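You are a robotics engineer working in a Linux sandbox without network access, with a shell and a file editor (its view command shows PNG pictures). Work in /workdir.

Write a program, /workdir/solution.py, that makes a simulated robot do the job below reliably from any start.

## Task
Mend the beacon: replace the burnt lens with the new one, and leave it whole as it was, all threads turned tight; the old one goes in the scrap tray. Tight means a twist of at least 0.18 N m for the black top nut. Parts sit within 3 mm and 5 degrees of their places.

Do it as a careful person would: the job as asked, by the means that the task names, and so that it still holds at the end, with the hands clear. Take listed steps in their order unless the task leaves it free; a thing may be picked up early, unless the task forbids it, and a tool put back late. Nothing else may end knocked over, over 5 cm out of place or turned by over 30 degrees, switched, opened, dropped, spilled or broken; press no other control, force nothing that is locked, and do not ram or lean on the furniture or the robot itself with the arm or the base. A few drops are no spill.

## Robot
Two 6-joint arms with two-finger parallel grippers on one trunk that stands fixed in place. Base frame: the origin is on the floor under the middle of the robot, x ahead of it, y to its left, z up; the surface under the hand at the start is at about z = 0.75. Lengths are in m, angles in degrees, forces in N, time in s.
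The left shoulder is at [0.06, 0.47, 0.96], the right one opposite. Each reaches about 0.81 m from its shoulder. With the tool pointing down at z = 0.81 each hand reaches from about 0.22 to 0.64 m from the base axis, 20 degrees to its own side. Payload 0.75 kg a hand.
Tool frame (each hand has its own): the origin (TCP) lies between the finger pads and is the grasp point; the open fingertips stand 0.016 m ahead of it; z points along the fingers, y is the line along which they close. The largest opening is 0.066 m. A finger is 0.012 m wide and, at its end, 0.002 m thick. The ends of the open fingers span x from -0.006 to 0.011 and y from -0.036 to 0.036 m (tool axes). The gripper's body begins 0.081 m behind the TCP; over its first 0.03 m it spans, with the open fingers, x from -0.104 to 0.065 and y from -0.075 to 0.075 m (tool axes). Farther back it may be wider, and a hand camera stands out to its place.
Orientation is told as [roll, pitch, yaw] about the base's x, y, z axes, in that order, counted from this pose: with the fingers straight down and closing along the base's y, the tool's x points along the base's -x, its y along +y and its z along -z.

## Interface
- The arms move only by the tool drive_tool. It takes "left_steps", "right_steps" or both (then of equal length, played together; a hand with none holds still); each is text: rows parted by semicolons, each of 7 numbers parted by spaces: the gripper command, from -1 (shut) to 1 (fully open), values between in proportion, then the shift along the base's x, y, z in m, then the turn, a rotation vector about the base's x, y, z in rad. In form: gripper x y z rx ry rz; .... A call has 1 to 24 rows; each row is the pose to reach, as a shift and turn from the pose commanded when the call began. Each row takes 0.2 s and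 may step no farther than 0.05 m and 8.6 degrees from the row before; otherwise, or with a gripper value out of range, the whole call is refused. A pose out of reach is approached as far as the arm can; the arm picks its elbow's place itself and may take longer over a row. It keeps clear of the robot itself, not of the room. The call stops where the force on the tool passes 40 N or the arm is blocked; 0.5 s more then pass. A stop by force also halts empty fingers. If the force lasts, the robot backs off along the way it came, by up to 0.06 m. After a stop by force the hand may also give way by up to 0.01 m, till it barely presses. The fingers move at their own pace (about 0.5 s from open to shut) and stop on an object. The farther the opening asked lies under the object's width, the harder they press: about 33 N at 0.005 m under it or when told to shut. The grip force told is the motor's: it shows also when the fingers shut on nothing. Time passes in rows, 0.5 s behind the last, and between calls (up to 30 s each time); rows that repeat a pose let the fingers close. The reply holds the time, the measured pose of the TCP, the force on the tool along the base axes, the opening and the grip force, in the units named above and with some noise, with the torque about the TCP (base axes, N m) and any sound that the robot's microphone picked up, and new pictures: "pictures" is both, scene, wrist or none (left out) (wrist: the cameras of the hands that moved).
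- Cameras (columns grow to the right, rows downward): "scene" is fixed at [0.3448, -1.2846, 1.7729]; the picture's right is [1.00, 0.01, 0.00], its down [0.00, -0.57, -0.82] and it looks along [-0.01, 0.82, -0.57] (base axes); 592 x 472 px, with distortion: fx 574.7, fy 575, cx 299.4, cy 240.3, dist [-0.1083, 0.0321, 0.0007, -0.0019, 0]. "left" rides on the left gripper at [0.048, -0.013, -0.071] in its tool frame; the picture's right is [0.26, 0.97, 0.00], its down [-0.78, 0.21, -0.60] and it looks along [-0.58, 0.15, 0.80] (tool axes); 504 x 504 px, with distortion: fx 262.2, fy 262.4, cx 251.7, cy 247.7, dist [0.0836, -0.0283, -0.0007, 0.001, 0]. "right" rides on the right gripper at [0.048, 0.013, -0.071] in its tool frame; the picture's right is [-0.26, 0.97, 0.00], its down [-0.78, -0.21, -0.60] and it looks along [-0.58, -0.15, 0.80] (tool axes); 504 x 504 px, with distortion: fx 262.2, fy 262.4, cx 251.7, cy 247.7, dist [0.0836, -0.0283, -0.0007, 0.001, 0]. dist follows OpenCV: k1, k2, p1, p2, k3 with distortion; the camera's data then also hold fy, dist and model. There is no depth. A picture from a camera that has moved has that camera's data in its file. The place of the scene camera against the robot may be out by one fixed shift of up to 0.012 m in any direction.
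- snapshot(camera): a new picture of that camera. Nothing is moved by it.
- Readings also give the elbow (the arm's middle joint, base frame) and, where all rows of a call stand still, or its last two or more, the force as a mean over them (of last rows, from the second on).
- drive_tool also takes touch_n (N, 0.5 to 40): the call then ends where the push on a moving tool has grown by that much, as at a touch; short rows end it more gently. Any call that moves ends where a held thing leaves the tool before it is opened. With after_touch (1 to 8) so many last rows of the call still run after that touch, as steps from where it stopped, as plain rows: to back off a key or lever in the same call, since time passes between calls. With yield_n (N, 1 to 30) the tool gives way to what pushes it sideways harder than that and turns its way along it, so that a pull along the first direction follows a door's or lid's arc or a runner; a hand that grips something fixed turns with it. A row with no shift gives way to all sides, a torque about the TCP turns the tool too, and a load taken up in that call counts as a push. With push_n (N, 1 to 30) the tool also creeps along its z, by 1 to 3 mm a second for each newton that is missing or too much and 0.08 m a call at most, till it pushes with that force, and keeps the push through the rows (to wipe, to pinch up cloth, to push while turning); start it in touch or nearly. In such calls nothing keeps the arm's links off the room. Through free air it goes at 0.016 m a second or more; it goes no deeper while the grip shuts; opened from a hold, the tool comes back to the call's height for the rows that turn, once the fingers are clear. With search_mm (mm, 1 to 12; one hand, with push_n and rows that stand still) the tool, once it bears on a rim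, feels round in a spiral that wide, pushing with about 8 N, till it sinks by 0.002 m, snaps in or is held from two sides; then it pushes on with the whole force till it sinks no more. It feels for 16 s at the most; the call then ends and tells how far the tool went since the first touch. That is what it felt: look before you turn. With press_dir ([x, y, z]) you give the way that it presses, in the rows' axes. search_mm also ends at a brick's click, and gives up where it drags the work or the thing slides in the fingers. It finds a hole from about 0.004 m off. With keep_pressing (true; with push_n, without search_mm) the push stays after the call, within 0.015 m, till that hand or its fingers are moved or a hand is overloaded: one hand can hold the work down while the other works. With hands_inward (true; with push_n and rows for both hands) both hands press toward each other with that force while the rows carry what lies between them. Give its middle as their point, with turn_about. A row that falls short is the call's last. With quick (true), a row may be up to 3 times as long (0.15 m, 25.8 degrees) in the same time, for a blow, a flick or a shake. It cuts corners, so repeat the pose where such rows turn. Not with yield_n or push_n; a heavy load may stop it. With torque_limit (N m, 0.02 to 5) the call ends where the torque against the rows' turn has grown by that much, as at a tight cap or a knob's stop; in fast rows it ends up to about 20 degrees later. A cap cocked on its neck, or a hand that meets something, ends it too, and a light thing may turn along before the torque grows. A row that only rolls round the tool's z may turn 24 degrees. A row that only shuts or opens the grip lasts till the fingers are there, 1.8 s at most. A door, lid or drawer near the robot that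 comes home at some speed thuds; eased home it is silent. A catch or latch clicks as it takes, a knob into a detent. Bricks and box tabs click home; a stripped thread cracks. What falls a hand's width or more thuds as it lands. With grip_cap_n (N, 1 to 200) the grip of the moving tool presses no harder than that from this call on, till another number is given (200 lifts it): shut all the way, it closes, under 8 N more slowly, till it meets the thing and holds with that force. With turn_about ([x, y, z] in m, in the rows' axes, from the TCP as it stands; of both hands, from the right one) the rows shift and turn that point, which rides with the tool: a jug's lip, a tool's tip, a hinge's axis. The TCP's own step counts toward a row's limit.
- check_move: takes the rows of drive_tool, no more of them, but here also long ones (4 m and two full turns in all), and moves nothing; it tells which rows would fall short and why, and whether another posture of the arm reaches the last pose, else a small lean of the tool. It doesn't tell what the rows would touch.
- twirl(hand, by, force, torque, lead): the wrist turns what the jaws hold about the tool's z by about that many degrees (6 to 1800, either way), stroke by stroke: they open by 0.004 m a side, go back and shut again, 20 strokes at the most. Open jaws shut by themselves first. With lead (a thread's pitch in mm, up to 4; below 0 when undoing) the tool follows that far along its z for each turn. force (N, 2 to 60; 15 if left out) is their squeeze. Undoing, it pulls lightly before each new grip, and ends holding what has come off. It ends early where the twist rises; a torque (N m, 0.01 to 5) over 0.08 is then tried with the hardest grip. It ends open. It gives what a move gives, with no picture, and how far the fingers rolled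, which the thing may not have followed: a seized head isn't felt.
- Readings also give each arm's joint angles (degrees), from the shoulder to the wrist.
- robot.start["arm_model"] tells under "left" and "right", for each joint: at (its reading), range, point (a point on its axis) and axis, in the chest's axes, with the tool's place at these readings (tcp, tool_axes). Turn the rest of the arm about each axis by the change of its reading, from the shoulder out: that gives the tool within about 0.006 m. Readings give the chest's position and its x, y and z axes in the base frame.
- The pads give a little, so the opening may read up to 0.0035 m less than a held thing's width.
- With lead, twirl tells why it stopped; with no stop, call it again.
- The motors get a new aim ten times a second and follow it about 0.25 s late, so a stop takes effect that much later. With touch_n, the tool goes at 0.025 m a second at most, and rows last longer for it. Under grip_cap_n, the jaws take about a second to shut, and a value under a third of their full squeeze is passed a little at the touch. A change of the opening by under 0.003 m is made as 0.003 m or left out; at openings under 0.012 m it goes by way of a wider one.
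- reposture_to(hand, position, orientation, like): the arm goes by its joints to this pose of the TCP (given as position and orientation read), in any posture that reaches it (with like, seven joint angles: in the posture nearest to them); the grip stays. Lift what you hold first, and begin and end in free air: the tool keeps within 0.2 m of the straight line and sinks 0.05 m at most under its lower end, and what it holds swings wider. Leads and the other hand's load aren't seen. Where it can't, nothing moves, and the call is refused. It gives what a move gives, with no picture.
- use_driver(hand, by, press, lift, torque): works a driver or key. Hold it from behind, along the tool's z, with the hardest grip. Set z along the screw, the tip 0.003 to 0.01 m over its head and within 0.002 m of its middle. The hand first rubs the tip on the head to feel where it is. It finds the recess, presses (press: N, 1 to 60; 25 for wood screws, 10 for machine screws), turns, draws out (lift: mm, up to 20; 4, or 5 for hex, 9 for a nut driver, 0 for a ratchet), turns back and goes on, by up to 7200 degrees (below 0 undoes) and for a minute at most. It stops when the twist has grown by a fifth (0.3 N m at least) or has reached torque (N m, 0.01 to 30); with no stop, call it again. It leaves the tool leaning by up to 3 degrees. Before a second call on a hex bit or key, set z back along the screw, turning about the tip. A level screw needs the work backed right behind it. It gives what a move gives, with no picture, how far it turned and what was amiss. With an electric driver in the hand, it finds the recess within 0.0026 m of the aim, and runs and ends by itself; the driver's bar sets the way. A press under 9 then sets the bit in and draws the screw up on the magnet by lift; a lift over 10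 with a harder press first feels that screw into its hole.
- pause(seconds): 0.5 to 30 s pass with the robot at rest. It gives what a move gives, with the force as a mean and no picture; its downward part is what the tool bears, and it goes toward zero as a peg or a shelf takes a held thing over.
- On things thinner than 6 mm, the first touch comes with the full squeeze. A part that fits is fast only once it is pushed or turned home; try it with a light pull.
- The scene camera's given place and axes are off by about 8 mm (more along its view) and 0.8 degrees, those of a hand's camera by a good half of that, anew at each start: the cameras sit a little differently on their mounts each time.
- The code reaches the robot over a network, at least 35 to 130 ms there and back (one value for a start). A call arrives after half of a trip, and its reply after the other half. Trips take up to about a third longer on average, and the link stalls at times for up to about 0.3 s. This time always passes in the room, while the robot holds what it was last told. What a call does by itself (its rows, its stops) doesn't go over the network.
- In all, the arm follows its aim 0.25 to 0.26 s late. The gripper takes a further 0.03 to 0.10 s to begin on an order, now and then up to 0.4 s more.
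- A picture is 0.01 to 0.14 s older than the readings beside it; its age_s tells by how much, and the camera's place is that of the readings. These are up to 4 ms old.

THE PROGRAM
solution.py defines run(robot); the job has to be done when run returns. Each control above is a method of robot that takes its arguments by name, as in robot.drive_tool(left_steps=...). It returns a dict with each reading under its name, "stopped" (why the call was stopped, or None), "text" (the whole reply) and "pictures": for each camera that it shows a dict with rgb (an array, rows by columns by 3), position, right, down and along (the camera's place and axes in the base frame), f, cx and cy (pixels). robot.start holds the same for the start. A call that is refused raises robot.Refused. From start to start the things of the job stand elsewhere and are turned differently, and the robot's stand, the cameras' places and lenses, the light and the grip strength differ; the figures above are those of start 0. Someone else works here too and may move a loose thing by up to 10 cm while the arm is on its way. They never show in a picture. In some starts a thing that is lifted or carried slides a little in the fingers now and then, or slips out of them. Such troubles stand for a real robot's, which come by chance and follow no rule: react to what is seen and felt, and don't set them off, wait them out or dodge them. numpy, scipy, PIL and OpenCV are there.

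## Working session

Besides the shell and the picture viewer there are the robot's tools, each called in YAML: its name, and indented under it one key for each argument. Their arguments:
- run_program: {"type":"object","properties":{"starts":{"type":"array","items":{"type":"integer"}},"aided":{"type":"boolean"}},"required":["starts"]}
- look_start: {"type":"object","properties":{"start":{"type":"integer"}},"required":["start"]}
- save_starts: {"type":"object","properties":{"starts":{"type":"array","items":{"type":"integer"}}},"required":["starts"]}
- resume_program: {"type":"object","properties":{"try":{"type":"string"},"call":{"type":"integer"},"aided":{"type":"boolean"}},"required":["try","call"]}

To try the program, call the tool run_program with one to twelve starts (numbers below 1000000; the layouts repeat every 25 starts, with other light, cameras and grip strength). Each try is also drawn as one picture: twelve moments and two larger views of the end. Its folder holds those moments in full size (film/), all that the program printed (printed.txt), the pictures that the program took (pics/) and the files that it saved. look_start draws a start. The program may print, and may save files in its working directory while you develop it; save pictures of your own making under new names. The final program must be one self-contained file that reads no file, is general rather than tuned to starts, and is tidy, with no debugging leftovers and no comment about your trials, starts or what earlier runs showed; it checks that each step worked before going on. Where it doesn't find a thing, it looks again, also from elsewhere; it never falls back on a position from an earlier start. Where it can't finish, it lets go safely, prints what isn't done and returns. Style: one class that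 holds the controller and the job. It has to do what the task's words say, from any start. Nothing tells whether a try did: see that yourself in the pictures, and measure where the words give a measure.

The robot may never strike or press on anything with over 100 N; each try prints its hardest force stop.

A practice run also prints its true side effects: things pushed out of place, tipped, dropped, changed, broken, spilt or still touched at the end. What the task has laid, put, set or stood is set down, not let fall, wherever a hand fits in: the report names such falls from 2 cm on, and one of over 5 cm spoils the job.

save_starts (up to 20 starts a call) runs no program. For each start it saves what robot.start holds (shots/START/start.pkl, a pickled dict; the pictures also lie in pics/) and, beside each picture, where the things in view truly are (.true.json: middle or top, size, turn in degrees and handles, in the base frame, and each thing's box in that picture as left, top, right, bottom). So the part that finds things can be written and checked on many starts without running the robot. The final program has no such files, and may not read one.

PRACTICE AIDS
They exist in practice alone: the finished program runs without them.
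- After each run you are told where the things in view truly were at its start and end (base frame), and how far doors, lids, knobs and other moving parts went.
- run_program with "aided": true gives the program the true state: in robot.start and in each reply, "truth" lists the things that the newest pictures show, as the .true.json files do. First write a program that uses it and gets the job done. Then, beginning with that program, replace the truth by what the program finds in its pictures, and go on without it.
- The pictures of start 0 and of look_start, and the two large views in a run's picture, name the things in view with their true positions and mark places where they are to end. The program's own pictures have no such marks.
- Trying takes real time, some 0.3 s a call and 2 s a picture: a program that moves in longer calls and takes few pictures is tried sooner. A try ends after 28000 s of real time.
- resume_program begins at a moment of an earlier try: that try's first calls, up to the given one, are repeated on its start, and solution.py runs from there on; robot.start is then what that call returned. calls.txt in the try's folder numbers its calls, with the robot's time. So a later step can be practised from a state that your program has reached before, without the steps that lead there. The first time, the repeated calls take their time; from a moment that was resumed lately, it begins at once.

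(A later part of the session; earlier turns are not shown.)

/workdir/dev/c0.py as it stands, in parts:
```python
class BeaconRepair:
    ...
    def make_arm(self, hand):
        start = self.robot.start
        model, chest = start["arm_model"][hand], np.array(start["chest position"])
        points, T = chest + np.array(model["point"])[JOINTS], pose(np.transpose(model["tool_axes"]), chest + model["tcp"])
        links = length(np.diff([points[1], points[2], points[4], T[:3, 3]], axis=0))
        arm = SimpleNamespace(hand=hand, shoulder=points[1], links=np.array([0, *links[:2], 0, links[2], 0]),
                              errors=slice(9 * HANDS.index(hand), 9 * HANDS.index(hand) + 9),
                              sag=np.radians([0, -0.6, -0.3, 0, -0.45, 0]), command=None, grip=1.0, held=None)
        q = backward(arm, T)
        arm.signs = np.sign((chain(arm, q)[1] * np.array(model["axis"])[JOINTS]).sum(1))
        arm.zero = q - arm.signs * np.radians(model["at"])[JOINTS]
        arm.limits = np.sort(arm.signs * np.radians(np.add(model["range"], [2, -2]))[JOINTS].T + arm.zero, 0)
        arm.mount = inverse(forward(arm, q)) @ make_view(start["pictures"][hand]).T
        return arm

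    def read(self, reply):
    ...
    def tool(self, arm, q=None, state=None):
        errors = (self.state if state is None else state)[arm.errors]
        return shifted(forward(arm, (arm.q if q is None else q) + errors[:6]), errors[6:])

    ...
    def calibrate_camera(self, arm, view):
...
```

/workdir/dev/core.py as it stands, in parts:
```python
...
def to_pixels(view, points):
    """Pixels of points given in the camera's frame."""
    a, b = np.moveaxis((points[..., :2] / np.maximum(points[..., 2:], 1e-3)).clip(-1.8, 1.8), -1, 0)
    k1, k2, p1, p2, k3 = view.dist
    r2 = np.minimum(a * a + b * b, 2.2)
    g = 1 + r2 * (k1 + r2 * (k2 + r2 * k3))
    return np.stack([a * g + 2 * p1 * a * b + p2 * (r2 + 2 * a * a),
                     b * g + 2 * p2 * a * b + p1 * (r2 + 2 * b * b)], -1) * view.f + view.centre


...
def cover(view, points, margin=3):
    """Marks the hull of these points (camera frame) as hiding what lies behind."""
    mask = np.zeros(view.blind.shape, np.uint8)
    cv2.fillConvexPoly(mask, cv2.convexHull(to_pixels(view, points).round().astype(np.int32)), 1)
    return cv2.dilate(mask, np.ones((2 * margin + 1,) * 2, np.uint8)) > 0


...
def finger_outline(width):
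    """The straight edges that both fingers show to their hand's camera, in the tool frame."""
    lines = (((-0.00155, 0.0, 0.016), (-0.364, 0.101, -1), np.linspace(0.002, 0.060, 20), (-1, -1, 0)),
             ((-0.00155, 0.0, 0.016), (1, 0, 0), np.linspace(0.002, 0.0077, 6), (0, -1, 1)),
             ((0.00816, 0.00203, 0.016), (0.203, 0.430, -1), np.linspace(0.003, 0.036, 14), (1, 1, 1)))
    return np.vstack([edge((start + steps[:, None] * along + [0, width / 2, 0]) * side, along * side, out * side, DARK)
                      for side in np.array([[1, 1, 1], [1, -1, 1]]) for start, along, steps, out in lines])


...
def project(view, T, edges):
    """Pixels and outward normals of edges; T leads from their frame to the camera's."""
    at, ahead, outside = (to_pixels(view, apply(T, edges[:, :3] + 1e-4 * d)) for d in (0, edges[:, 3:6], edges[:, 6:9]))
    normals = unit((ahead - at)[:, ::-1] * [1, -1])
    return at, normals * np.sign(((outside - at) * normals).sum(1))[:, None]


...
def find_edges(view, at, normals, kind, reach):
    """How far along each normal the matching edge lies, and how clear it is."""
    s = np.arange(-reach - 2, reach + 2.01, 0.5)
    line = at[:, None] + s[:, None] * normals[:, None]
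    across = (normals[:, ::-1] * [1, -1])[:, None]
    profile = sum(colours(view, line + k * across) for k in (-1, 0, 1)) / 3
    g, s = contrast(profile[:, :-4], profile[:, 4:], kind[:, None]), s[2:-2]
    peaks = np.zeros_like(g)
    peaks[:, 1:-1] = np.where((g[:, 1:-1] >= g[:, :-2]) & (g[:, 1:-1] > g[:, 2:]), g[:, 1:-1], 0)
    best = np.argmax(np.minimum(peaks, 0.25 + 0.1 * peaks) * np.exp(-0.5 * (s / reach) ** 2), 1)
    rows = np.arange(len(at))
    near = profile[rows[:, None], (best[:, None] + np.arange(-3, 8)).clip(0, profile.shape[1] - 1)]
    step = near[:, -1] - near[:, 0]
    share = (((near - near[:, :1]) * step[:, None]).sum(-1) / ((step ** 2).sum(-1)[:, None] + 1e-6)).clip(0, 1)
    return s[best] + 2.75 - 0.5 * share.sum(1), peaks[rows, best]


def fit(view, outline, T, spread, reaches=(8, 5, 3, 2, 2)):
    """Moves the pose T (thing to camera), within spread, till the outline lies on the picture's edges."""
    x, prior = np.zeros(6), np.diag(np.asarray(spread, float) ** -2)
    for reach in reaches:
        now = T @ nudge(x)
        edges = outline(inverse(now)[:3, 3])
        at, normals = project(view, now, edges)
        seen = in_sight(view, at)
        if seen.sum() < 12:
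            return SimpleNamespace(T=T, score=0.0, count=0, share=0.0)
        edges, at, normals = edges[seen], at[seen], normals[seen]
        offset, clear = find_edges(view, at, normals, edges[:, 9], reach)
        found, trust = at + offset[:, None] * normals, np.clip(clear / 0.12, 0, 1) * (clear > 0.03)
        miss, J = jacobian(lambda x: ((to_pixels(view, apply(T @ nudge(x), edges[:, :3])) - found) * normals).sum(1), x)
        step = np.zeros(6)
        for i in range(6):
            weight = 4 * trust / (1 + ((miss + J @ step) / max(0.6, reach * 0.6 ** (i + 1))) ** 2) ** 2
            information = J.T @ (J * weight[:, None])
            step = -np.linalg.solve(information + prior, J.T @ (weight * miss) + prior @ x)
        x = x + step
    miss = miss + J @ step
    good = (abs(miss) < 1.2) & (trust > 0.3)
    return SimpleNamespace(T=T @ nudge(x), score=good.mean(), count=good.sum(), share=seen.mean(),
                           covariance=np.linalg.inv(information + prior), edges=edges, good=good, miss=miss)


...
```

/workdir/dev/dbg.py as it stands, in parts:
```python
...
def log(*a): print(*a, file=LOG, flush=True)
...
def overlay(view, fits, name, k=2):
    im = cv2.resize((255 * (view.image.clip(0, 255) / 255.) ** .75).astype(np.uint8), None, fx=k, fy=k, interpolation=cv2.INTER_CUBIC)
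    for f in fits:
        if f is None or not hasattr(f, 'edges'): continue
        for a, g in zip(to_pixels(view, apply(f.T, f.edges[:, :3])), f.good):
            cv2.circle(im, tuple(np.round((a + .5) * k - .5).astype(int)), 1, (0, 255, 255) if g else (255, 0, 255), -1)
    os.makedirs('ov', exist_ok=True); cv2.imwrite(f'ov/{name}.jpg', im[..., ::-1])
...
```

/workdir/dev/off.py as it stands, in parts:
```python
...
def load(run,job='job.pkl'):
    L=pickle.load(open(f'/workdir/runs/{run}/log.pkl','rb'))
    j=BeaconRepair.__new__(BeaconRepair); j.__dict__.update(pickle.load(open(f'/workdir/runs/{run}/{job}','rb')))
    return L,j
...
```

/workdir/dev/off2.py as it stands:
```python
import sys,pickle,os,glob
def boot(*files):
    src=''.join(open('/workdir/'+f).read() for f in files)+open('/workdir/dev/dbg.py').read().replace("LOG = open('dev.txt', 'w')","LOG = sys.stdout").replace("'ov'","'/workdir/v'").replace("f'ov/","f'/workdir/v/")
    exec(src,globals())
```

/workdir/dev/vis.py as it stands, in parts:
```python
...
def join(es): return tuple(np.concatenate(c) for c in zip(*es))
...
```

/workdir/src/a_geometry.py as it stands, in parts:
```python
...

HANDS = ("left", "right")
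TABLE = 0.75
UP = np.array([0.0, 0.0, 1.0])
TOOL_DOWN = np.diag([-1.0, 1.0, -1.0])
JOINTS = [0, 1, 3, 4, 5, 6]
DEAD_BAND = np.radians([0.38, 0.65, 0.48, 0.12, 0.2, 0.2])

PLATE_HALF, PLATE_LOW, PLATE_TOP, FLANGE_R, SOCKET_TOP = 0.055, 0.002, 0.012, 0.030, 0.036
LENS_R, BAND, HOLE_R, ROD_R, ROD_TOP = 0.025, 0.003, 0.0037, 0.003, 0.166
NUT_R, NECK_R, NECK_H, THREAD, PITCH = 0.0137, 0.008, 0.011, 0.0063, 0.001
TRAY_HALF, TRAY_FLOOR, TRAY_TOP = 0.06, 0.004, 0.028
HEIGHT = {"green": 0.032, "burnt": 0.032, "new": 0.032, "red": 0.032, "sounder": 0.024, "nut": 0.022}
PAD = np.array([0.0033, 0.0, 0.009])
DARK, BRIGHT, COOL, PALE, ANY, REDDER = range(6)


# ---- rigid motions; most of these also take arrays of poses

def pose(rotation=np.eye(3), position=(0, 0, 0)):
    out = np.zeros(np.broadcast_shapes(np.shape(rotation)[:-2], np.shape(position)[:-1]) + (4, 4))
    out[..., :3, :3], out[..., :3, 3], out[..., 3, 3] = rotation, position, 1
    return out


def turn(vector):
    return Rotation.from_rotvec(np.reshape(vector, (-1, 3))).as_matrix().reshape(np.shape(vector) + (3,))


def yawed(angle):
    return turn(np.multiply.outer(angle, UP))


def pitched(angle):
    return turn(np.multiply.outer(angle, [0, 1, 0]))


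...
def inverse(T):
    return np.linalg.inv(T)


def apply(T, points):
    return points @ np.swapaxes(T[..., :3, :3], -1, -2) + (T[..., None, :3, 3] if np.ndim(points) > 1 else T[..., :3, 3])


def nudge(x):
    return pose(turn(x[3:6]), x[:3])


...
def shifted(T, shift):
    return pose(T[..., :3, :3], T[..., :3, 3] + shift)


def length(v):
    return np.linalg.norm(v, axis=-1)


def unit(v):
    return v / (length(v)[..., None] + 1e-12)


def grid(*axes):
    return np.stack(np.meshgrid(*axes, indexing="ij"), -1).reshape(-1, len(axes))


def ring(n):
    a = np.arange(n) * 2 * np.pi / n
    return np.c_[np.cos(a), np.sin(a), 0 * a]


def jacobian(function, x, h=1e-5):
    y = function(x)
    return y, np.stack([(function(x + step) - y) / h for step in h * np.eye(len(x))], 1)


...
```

View /workdir/v/m.png

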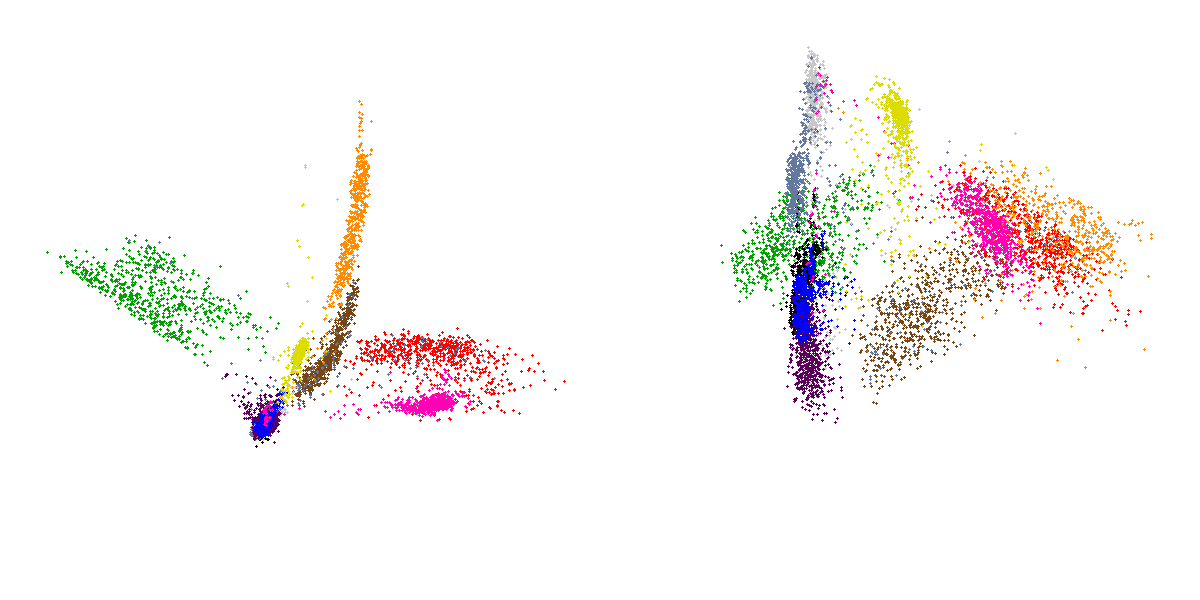

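```bash
cd /workdir
python - <<'E'
s=open('/workdir/src/a_geometry.py').read()
i=s.index('HANDS ='); k=s.index('# ---- rigid motions')
s=s[:i]+'''HANDS = ("left", "right")
JOINTS = [0, 1, 3, 4, 5, 6]
UP = np.array([0.0, 0.0, 1.0])
TOOL_DOWN = np.diag([-1.0, 1.0, -1.0])

TABLE, CLUTTER_TOP, CEILING = 0.75, 0.795, 1.02
PLATFORM_FRONT, PLATFORM_TOP = 0.165, 0.92
MAP_X, MAP_Y = np.arange(0.15, 0.8, 0.005), np.arange(-0.65, 0.6, 0.005)

PLATE_HALF, PLATE_LOW, PLATE_TOP, FLANGE_R, SOCKET_TOP = 0.055, 0.002, 0.012, 0.030, 0.036
LENS_R, BAND, HOLE_R, ROD_R, ROD_TOP = 0.025, 0.003, 0.0037, 0.003, 0.166
NUT_R, NECK_R, NECK_H, PITCH, THREAD_TURNS = 0.0137, 0.008, 0.011, 0.001, 6.3
TRAY_HALF, TRAY_FLOOR = 0.06, 0.004
HEIGHT = {"green": 0.032, "burnt": 0.032, "new": 0.032, "red": 0.032, "sounder": 0.024, "nut": 0.022,
          "tray": 0.028, "beacon": 0.1}
RADIUS = {**dict.fromkeys(HEIGHT, LENS_R), "nut": NUT_R, "tray": TRAY_HALF}
BROKEN, MENDED = (["green", lens, "red", "sounder", "nut"] for lens in ("burnt", "new"))

WOOD, GREEN, RED, ORANGE, BROWN, WHITE, GREY, BLACK = range(8)
PAINT = {"green": GREEN, "burnt": BROWN, "new": ORANGE, "red": RED, "sounder": WHITE, "nut": BLACK,
         "tray": RED, "beacon": GREEN}
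DARK, BRIGHT, COOL, PALE, REDDER, ANY = range(6)


'''+s[k:]
open('/workdir/src/a_geometry.py','w').write(s)
E
cat > src/b_vision.py <<'E'
# ---- pictures

def make_view(picture):
    u, _, vt = np.linalg.svd(np.array([picture[k] for k in ("right", "down", "along")], float).T)
    image = cv2.GaussianBlur(np.asarray(picture["rgb"], np.float32), (0, 0), 0.7)
    return SimpleNamespace(T=pose(u @ vt, picture["position"]), f=np.array([picture["f"], picture["fy"]]),
                           centre=np.array([picture["cx"], picture["cy"]]), dist=np.array(picture["dist"], float),
                           image=image, masks=colour_masks(image), blind=np.zeros(image.shape[:2], bool))


def colour_masks(image):
    """Which pixels may be of each colour, judged against the table's wood so that the light doesn't matter."""
    r, g, b = np.moveaxis(image, -1, 0)
    warm = (r > 1.3 * b) & (r < 2.6 * b) & (g > 1.1 * b) & (r > 1.05 * g) & (r < 1.7 * g) & (g > 50)
    wood = np.median(image[warm], 0) if warm.mean() > 0.01 else np.array([200, 160, 115])
    r, g, b = np.moveaxis(np.log((image + 6) / (wood + 6)), -1, 0)
    red, yellow, light = r - g, g - b, (r + g + b) / 3
    neutral = (abs(red + 0.24) < 0.15) & (abs(yellow + 0.34) < 0.16)
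    return np.array([(abs(red) < 0.09) & (abs(yellow) < 0.12) & (light > -0.8),
                     (red < -0.35) & (yellow > -0.05),
                     (red > 0.3) & (yellow < 0.13),
                     (red > 0.12) & (yellow > 0.14) & (light > -1.15),
                     (red > -0.1) & (red < 0.36) & (yellow < 0.3) & (light < -0.65),
                     neutral & (light > -0.55),
                     neutral & (light > -0.85) & (light < 0.05),
                     (red < 0) & (yellow < -0.15) & (light < -0.6)])


def to_pixels(view, points):
    """Pixels of points given in the camera's frame."""
    a, b = np.moveaxis((points[..., :2] / np.maximum(points[..., 2:], 1e-3)).clip(-1.8, 1.8), -1, 0)
    k1, k2, p1, p2, k3 = view.dist
    r2 = np.minimum(a * a + b * b, 2.2)
    g = 1 + r2 * (k1 + r2 * (k2 + r2 * k3))
    return np.stack([a * g + 2 * p1 * a * b + p2 * (r2 + 2 * a * a),
                     b * g + 2 * p2 * a * b + p1 * (r2 + 2 * b * b)], -1) * view.f + view.centre


def colours(view, pixels):
    flat = pixels.reshape(len(pixels), -1, 2).astype(np.float32)
    out = cv2.remap(view.image, flat[..., 0], flat[..., 1], cv2.INTER_LINEAR, borderMode=cv2.BORDER_REPLICATE)
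    return out.reshape(*pixels.shape[:-1], 3)


def marked(mask, pixels):
    x, y = np.moveaxis(pixels.round().astype(int), -1, 0)
    return mask[y.clip(0, mask.shape[0] - 1), x.clip(0, mask.shape[1] - 1)]


def in_sight(view, pixels):
    return ((pixels > 4) & (pixels < np.array(view.blind.shape[::-1]) - 5)).all(-1) & ~marked(view.blind, pixels)


def cover(view, points):
    """Marks the hull of these points (camera frame) as hiding what lies behind."""
    mask = np.zeros(view.blind.shape, np.uint8)
    cv2.fillConvexPoly(mask, cv2.convexHull(to_pixels(view, points).round().astype(np.int32)), 1)
    view.blind |= cv2.dilate(mask, np.ones((7, 7), np.uint8)) > 0


# ---- what the things look like; each stands on its own frame's origin

def seat_height(stack):
    return SOCKET_TOP + sum(HEIGHT[name] for name in stack)


def skin(name, stack):
    """Patches of a thing's surface, each as points, their normals and its colour."""
    def wall(r, middle, colour):
        out = np.vstack([ring(20)] * 2)
        return r * out + np.repeat([middle - 0.004, middle + 0.004], 20)[:, None] * UP, out, colour

    def ends(r, low, high, colour):
        points = np.vstack([k * r * ring(8) + z * UP for z in (low, high) for k in (0.5, 0.8)])
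        return points, np.repeat([-UP, UP], 16, 0), colour

    if name == "beacon":
        plate = 0.046 * ring(20) + PLATE_TOP * UP, unit(ring(20) + 0.6 * UP), GREY
        return [plate] + [wall(LENS_R, seat_height(stack[:i]) + HEIGHT[part] / 2, PAINT[part])
                          for i, part in enumerate(stack) if part in ("green", "new", "red")]
    if name == "tray":
        points = grid(*[np.linspace(-0.052, 0.052, 5)] * 2, [HEIGHT[name] / 2])
        return [(points, 0 * points + UP, RED)]
    if name == "nut":
        parts = wall(NUT_R, 0.0165, BLACK), wall(NECK_R, 0.0055, BLACK), ends(NUT_R, NECK_H, HEIGHT[name], BLACK)
        return [(np.vstack([p[0] for p in parts]), np.vstack([p[1] for p in parts]), BLACK)]
    if name == "sounder":
        return [ends(LENS_R, 0, HEIGHT[name], WHITE)]
    return [wall(LENS_R, HEIGHT[name] / 2, PAINT[name]), ends(LENS_R, 0, HEIGHT[name], BLACK)]


def likeness(view, name, stack, poses):
    """How well the colours agree with the thing at each pose (thing to camera), with other colours around it."""
    middle = apply(poses, HEIGHT[name] / 2 * UP)
    around = middle[:, None] + 1.2 * np.hypot(RADIUS[name], HEIGHT[name] / 2 + 0.04 * (name == "tray")) * ring(16)
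    pixels = to_pixels(view, around * middle[:, None, 2:] / length(middle)[:, None, None] + middle[:, None]
                       * (1 - middle[:, None, 2:] / length(middle)[:, None, None]))
    counts = [(in_sight(view, pixels), ~marked(view.masks[PAINT[name]], pixels))]
    for points, normals, colour in skin(name, stack):
        points = apply(poses, points)
        facing = (normals @ np.swapaxes(poses[:, :3, :3], 1, 2) * unit(points)).sum(-1) < -0.2
        pixels = to_pixels(view, points)
        counts.append((facing & in_sight(view, pixels), marked(view.masks[colour], pixels)))
    return np.min([((seen & right).sum(1) + 0.6) / (seen.sum(1) + 1) for seen, right in counts], 0)


def attitudes(name):
    """The ways a thing may stand or lie on the table."""
    if name in ("beacon", "tray"):
        return yawed(np.radians(np.arange(0, 90, 15)))
    lying = yawed(np.radians(np.arange(0, 360 if name == "nut" else 180, 20))) @ pitched(np.pi / 2)
    return np.concatenate([pitched(np.array([0, np.pi] if name == "nut" else [0])), lying])


# Outlines are rows of point (3), tangent (3), outward direction (3) and the kind of contrast there.

def edge(points, tangent, outward, kind):
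    out = np.empty((len(points), 10))
    out[:, :3], out[:, 3:6], out[:, 6:9], out[:, 9] = points, tangent, outward, kind
    return out


def circle(r, z, kind, n=48):
    return edge(r * ring(n) + z * UP, np.cross(UP, ring(n)), ring(n), kind)


def facing_side(rows, eye):
    return (unit(eye - rows[:, :3]) * rows[:, 6:9]).sum(1)


def near_rim(r, z, eye, outward, kind):
    rows = circle(r, z, kind)
    rows = rows[facing_side(rows, eye) > 0.08]
    rows[:, 6:9] = outward * UP
    return rows


def far_rim(r, z, eye, kind):
    rows = circle(r, z, kind)
    return rows[facing_side(rows, eye) < -0.05]


def flanks(r, low, high, eye, kind, n=6):
    reach = np.hypot(*eye[:2])
    a = np.repeat(np.arctan2(eye[1], eye[0]) + np.array([-1, 1]) * np.arccos(r / max(reach, r)), n)
    out = np.c_[np.cos(a), np.sin(a), 0 * a]
    rows = edge(r * out + np.tile(np.linspace(low, high, n), 2)[:, None] * UP, UP, out, kind)
    return rows if reach > 1.1 * r else rows[:0]


def square(half, low, high, eye, kind):
    sides = []
    for out in ring(4):
        along = np.cross(UP, out)
        points = half * (out + np.linspace(-0.84, 0.84, 16)[:, None] * along)
        sides.append(edge(points + (low if eye @ out > half else high) * UP, along, out, kind))
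    return np.vstack(sides)


def drum(r, low, high, eye, kind, band=0.0):
    """A cylinder's silhouette; of one with black ends, the edges of its coloured wall where that shows."""
    rows = [flanks(r, low + 0.003, high - 0.003, eye, ANY if band else kind, 4)] * bool(length(eye[:2]) > abs(eye[2]))
    for z, outward in ((low, -1), (high, 1)):
        face_shows = (eye[2] - z) * outward > 0
        if face_shows:
            rows.append(far_rim(r, z, eye, kind))
        if band or not face_shows:
            rows.append(near_rim(r, z - outward * band, eye, outward, BRIGHT if band else kind))
    return np.vstack(rows)


def unhidden(edges, eye, cylinders, behind=0):
    """The edge points with none of the cylinders (radius, low, high) before them or, if asked, behind them."""
    p = edges[:, :3]
    d = eye - p
    dz = np.where(abs(d[:, 2]) < 1e-9, 1e-9, d[:, 2])
    nearest = -(p[:, :2] * d[:, :2]).sum(1) / ((d[:, :2] ** 2).sum(1) + 1e-12)
    free = np.ones(len(p), bool)
    for r, low, high in cylinders:
        a, b = (low + 3e-4 - p[:, 2]) / dz, (high - 3e-4 - p[:, 2]) / dz
        first, last = np.maximum(np.minimum(a, b), -behind), np.minimum(np.maximum(a, b), 1)
        passes = length(p[:, :2] + np.clip(nearest, first, last)[:, None] * d[:, :2])
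        own = (abs(length(p[:, :2]) - r) < 1e-3) & (p[:, 2] > low - 1e-3) & (p[:, 2] < high + 1e-3)
        free &= (last <= first) | (passes > np.where(own, r - 2e-4, r + 1e-3))
    return edges[free]


def outline(name, stack, eye):
    """The edges that a thing shows to an eye at this place in its own frame."""
    top = HEIGHT[name]
    if name == "tray":
        return square(TRAY_HALF, 0, top, eye, REDDER)
    if name == "nut":
        solids = (NUT_R, NECK_H, top), (NECK_R, 0, NECK_H)
        return unhidden(np.vstack([drum(*solid, eye, DARK) for solid in solids]), eye, solids, behind=1)
    if name == "sounder":
        return drum(LENS_R, 0, top, eye, PALE)
    if name != "beacon":
        return drum(LENS_R, 0, top, eye, DARK, band=0 if name == "burnt" else BAND)
    top = seat_height(stack[:4])
    edges = [square(PLATE_HALF, PLATE_LOW, PLATE_TOP, eye, COOL), circle(FLANGE_R, PLATE_TOP, DARK),
             flanks(LENS_R, SOCKET_TOP + 0.004, top - 0.004, eye, ANY, 10)]
    if "sounder" in stack:
        edges += [far_rim(LENS_R, top, eye, PALE), near_rim(LENS_R, top - HEIGHT["sounder"], eye, -1, BRIGHT)]
    else:
        edges += [far_rim(LENS_R, top, eye, DARK), near_rim(LENS_R, top - BAND, eye, 1, BRIGHT)]
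    cap = (NUT_R, top + NECK_H, ROD_TOP + 0.018) if "nut" in stack else (ROD_R, top, ROD_TOP)
    return unhidden(np.vstack(edges), eye, [(LENS_R, PLATE_TOP, top), cap])


def finger_outline(width):
    """The straight edges that both fingers show to their hand's camera, in the tool frame."""
    lines = (((-0.00155, 0.0, 0.016), (-0.364, 0.101, -1), np.linspace(0.002, 0.060, 20), (-1, -1, 0)),
             ((-0.00155, 0.0, 0.016), (1, 0, 0), np.linspace(0.002, 0.0077, 6), (0, -1, 1)),
             ((0.00816, 0.00203, 0.016), (0.203, 0.430, -1), np.linspace(0.003, 0.036, 14), (1, 1, 1)))
    return np.vstack([edge((start + steps[:, None] * along + [0, width / 2, 0]) * side, along * side, out * side, DARK)
                      for side in np.array([[1, 1, 1], [1, -1, 1]]) for start, along, steps, out in lines])


def finger_hulls(width):
    corners = np.array([(-0.002, 0, 0.016), (0.0085, 0, 0.016), (0.0085, 0.002, 0.016), (-0.026, 0.007, -0.052),
                        (0.021, 0.006, -0.045), (0.021, 0.03, -0.042), (-0.026, 0.03, -0.052)]) + [0, width / 2, 0]
    return corners, corners * [1, -1, 1]


# ---- fitting outlines to a picture

def project(view, T, edges):
    """Pixels and outward normals of edges; T leads from their frame to the camera's."""
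    at, ahead, outside = (to_pixels(view, apply(T, edges[:, :3] + 1e-4 * d)) for d in (0, edges[:, 3:6], edges[:, 6:9]))
    normals = unit((ahead - at)[:, ::-1] * [1, -1])
    return at, normals * np.sign(((outside - at) * normals).sum(1))[:, None]


def contrast(inside, outside, kind):
    a, b = inside.mean(-1), outside.mean(-1)
    level, step = (a + b) / 2 + 25, inside - outside
    tint = inside / (a[..., None] + 25) - outside / (b[..., None] + 25)
    return np.choose(kind.astype(int), [(b - a) / level, (a - b) / level, tint[..., 2] - tint[..., 0],
                                        step[..., 2] / level, 0.5 * (tint[..., 0] - tint[..., 1]),
                                        np.sqrt((step ** 2).mean(-1)) / level])


def find_edges(view, at, normals, kind, reach):
    """How far along each normal the matching edge lies, and how clear it is."""
    s = np.arange(-reach - 2, reach + 2.01, 0.5)
    line = at[:, None] + s[:, None] * normals[:, None]
    across = (normals[:, ::-1] * [1, -1])[:, None]
    profile = sum(colours(view, line + k * across) for k in (-1, 0, 1)) / 3
    g, s = contrast(profile[:, :-4], profile[:, 4:], kind[:, None]), s[2:-2]
    peaks = np.zeros_like(g)
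    peaks[:, 1:-1] = np.where((g[:, 1:-1] >= g[:, :-2]) & (g[:, 1:-1] > g[:, 2:]), g[:, 1:-1], 0)
    best = np.argmax(np.minimum(peaks, 0.25 + 0.1 * peaks) * np.exp(-0.5 * (s / reach) ** 2), 1)
    rows = np.arange(len(at))
    near = profile[rows[:, None], (best[:, None] + np.arange(-3, 8)).clip(0, profile.shape[1] - 1)]
    step = near[:, -1] - near[:, 0]
    share = (((near - near[:, :1]) * step[:, None]).sum(-1) / ((step ** 2).sum(-1)[:, None] + 1e-6)).clip(0, 1)
    return s[best] + 2.75 - 0.5 * share.sum(1), peaks[rows, best]


def fit(view, edges_from, T, spread, reaches=(10, 8, 5, 3, 2, 2)):
    """Moves the pose T (thing to camera), within spread, till the outline lies on the picture's edges."""
    x, prior = np.zeros(6), np.diag(np.asarray(spread, float) ** -2)
    for reach in reaches:
        now = T @ nudge(x)
        edges = edges_from(inverse(now)[:3, 3])
        at, normals = project(view, now, edges)
        seen = in_sight(view, at)
        if seen.sum() < 12:
            return SimpleNamespace(T=T, score=0.0, share=0.0)
        edges, at, normals = edges[seen], at[seen], normals[seen]
        offset, clear = find_edges(view, at, normals, edges[:, 9], reach)
        found, trust = at + offset[:, None] * normals, np.clip(clear / 0.12, 0, 1) * (clear > 0.03)
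        miss, J = jacobian(lambda x: ((to_pixels(view, apply(T @ nudge(x), edges[:, :3])) - found) * normals).sum(1), x)
        step = np.zeros(6)
        for i in range(6):
            weight = 4 * trust / (1 + ((miss + J @ step) / max(0.6, reach * 0.6 ** (i + 1))) ** 2) ** 2
            information = J.T @ (J * weight[:, None])
            step = -np.linalg.solve(information + prior, J.T @ (weight * miss) + prior @ x)
        x = x + step
    good = (abs(miss + J @ step) < 1.2) & (trust > 0.3)
    return SimpleNamespace(T=T @ nudge(x), score=good.mean(), share=seen.mean(), edges=edges, good=good,
                           covariance=np.linalg.inv(information + prior))


def best_shift(view, T, edges, shifts):
    """Of the shifts (camera frame), the one that lays the edges best on the picture."""
    normals = 2.0 * project(view, T, edges)[1][:, None]
    at = to_pixels(view, apply(T, edges[:, :3])[:, None] + shifts)
    merit = contrast(colours(view, at - normals), colours(view, at + normals), edges[:, 9:]).clip(-0.1, 0.3)
    return shifts[np.where(in_sight(view, at), merit, 0.05).mean(0).argmax()]


def measure(view, name, stack, T, span, tilt=0.1):
    """Fits a thing that shows within span pixels of where the pose T (thing to camera) has it."""
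    edges = outline(name, stack, inverse(T)[:3, 3])
    middle = apply(T, edges[:, :3].mean(0))
    steps = np.arange(-span, span + 1, 2.0) * middle[2] / view.f[0]
    flat = grid(steps, steps, [0])
    seen = middle + best_shift(view, T, edges, np.vstack([(middle + flat) * k - middle for k in (0.93, 1, 1.07)]))
    T = pose(turn(np.cross(unit(middle), unit(seen)))) @ shifted(T, unit(middle) * (length(seen) - length(middle)))
    spread = [0.02] * 3 + [tilt, tilt, 0.15 if name in ("beacon", "tray") else 1e-4]
    return fit(view, lambda eye: outline(name, stack, eye), T, spread, (8, 6, 4, 3, 2, 2))


def detect(view, name, stack, to_camera, taken=()):
    """The best fit of a thing anywhere on the table but at the places that are taken, or None."""
    middle = HEIGHT[name] / 2 * UP
    spots = grid(MAP_X, MAP_Y, [TABLE + middle[2]])
    pixels = to_pixels(view, apply(to_camera, spots))
    likely = in_sight(view, pixels) & marked(view.masks[[patch[2] for patch in skin(name, stack)]].any(0), pixels)
    for place in taken:
        likely &= length(spots - place) > 0.03
    spots = spots[likely]
    if not len(spots):
        return None
    poses = np.array([to_camera @ pose(R, spots - R @ middle) for R in attitudes(name)])
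    merit, fits = np.array([likeness(view, name, stack, T) for T in poses]), []
    for _ in range(4):
        near = length(spots - spots[merit.max(0).argmax()]) < 0.025
        local = np.where(near, merit, 0)
        for i in np.argsort(-local.max(1))[:6]:
            if local[i].max() > max(0.5, local.max() - 0.25):
                fits.append(measure(view, name, stack, poses[i, local[i].argmax()], 6, tilt=0.15))
        merit[:, near] = 0
    for found in fits:
        height = apply(inverse(to_camera) @ found.T, middle)[2] - TABLE - middle[2]
        found.merit = found.score * likeness(view, name, stack, found.T[None])[0] * (found.share > 0.6) \
            * (-0.045 < height < 0.07)
    return max((found for found in fits if found.merit > 0.45), key=lambda found: found.merit, default=None)


E
cat > /tmp/det.py <<'E'
exec(open('/workdir/dev/off2.py').read()); boot('src/a_geometry.py','src/b_vision.py','dev/c0.py')
import time
names=sys.argv[1].split(',')
for run in sorted(glob.glob('/workdir/runs/021*'))[int(sys.argv[2]):int(sys.argv[3])]:
    L=pickle.load(open(run+'/log.pkl','rb')); j=BeaconRepair(SimpleNamespace(start=L[0][2])); TR={}
    for n,k,o in L: TR.update({t['name']:t for t in o.get('truth',[])})
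    tr={'beacon':np.array(TR['beacon base']['centre'])-.033*UP,'new':TR['new lens']['centre'],'tray':TR['scrap tray']['centre']}
    out={n:[] for n in names}; t0=time.time()
    for hand,a in j.arms.items():
        j.read(L[0][2]); j.calibrate_camera(a,make_view(L[0][2]['pictures'][hand]))
        for i,(n,k,o) in enumerate(L):
            if 'left_position' in o: j.read(o)
            if i and hand in o.get('pictures',{}):
                v=make_view(o['pictures'][hand]); v.T=j.tool(a)@a.mount; fs=[]
                for hull in finger_hulls(a.width): cover(v, apply(inverse(a.mount), hull))
                for name in names:
                    f=detect(v,name,BROKEN,inverse(v.T)); fs.append(f)
                    if f is None: out[name].append('    -    '); continue
                    P=v.T@f.T; e=length(apply(P,HEIGHT[name]/2*UP)-tr.get(name,[0,0,0]))
                    out[name].append('%2d/%2d%s%2d%s'%(f.merit*99,f.score*99,'!' if e>.07 else ' ',min(99,np.degrees(np.arccos(P[2,2]))),' '))
                overlay(v,fs,f'd{run[-3:]}_{i}')
    for n in names: print(run[-3:],n[:4].ljust(4),' '.join(out[n]),'%.0fs'%(time.time()-t0))
E
(python /tmp/det.py beacon,tray,new 0 6 > /tmp/o1 2>&1 &  python /tmp/det.py beacon,tray,new 6 12 > /tmp/o2 2>&1; wait); cat /tmp/o1 /tmp/o2
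```

```text
Traceback (most recent call last):
  File "/tmp/det.py", line 10, in <module>
    j.read(L[0][2]); j.calibrate_camera(a,make_view(L[0][2]['pictures'][hand]))
                     ~~~~~~~~~~~~~~~~~~^^^^^^^^^^^^^^^^^^^^^^^^^^^^^^^^^^^^^^^^
  File "<string>", line 567, in calibrate_camera
ValueError: too many values to unpack (expected 2)
Traceback (most recent call last):
  File "/tmp/det.py", line 10, in <module>
    j.read(L[0][2]); j.calibrate_camera(a,make_view(L[0][2]['pictures'][hand]))
                     ~~~~~~~~~~~~~~~~~~^^^^^^^^^^^^^^^^^^^^^^^^^^^^^^^^^^^^^^^^
  File "<string>", line 567, in calibrate_camera
ValueError: too many values to unpack (expected 2)
```

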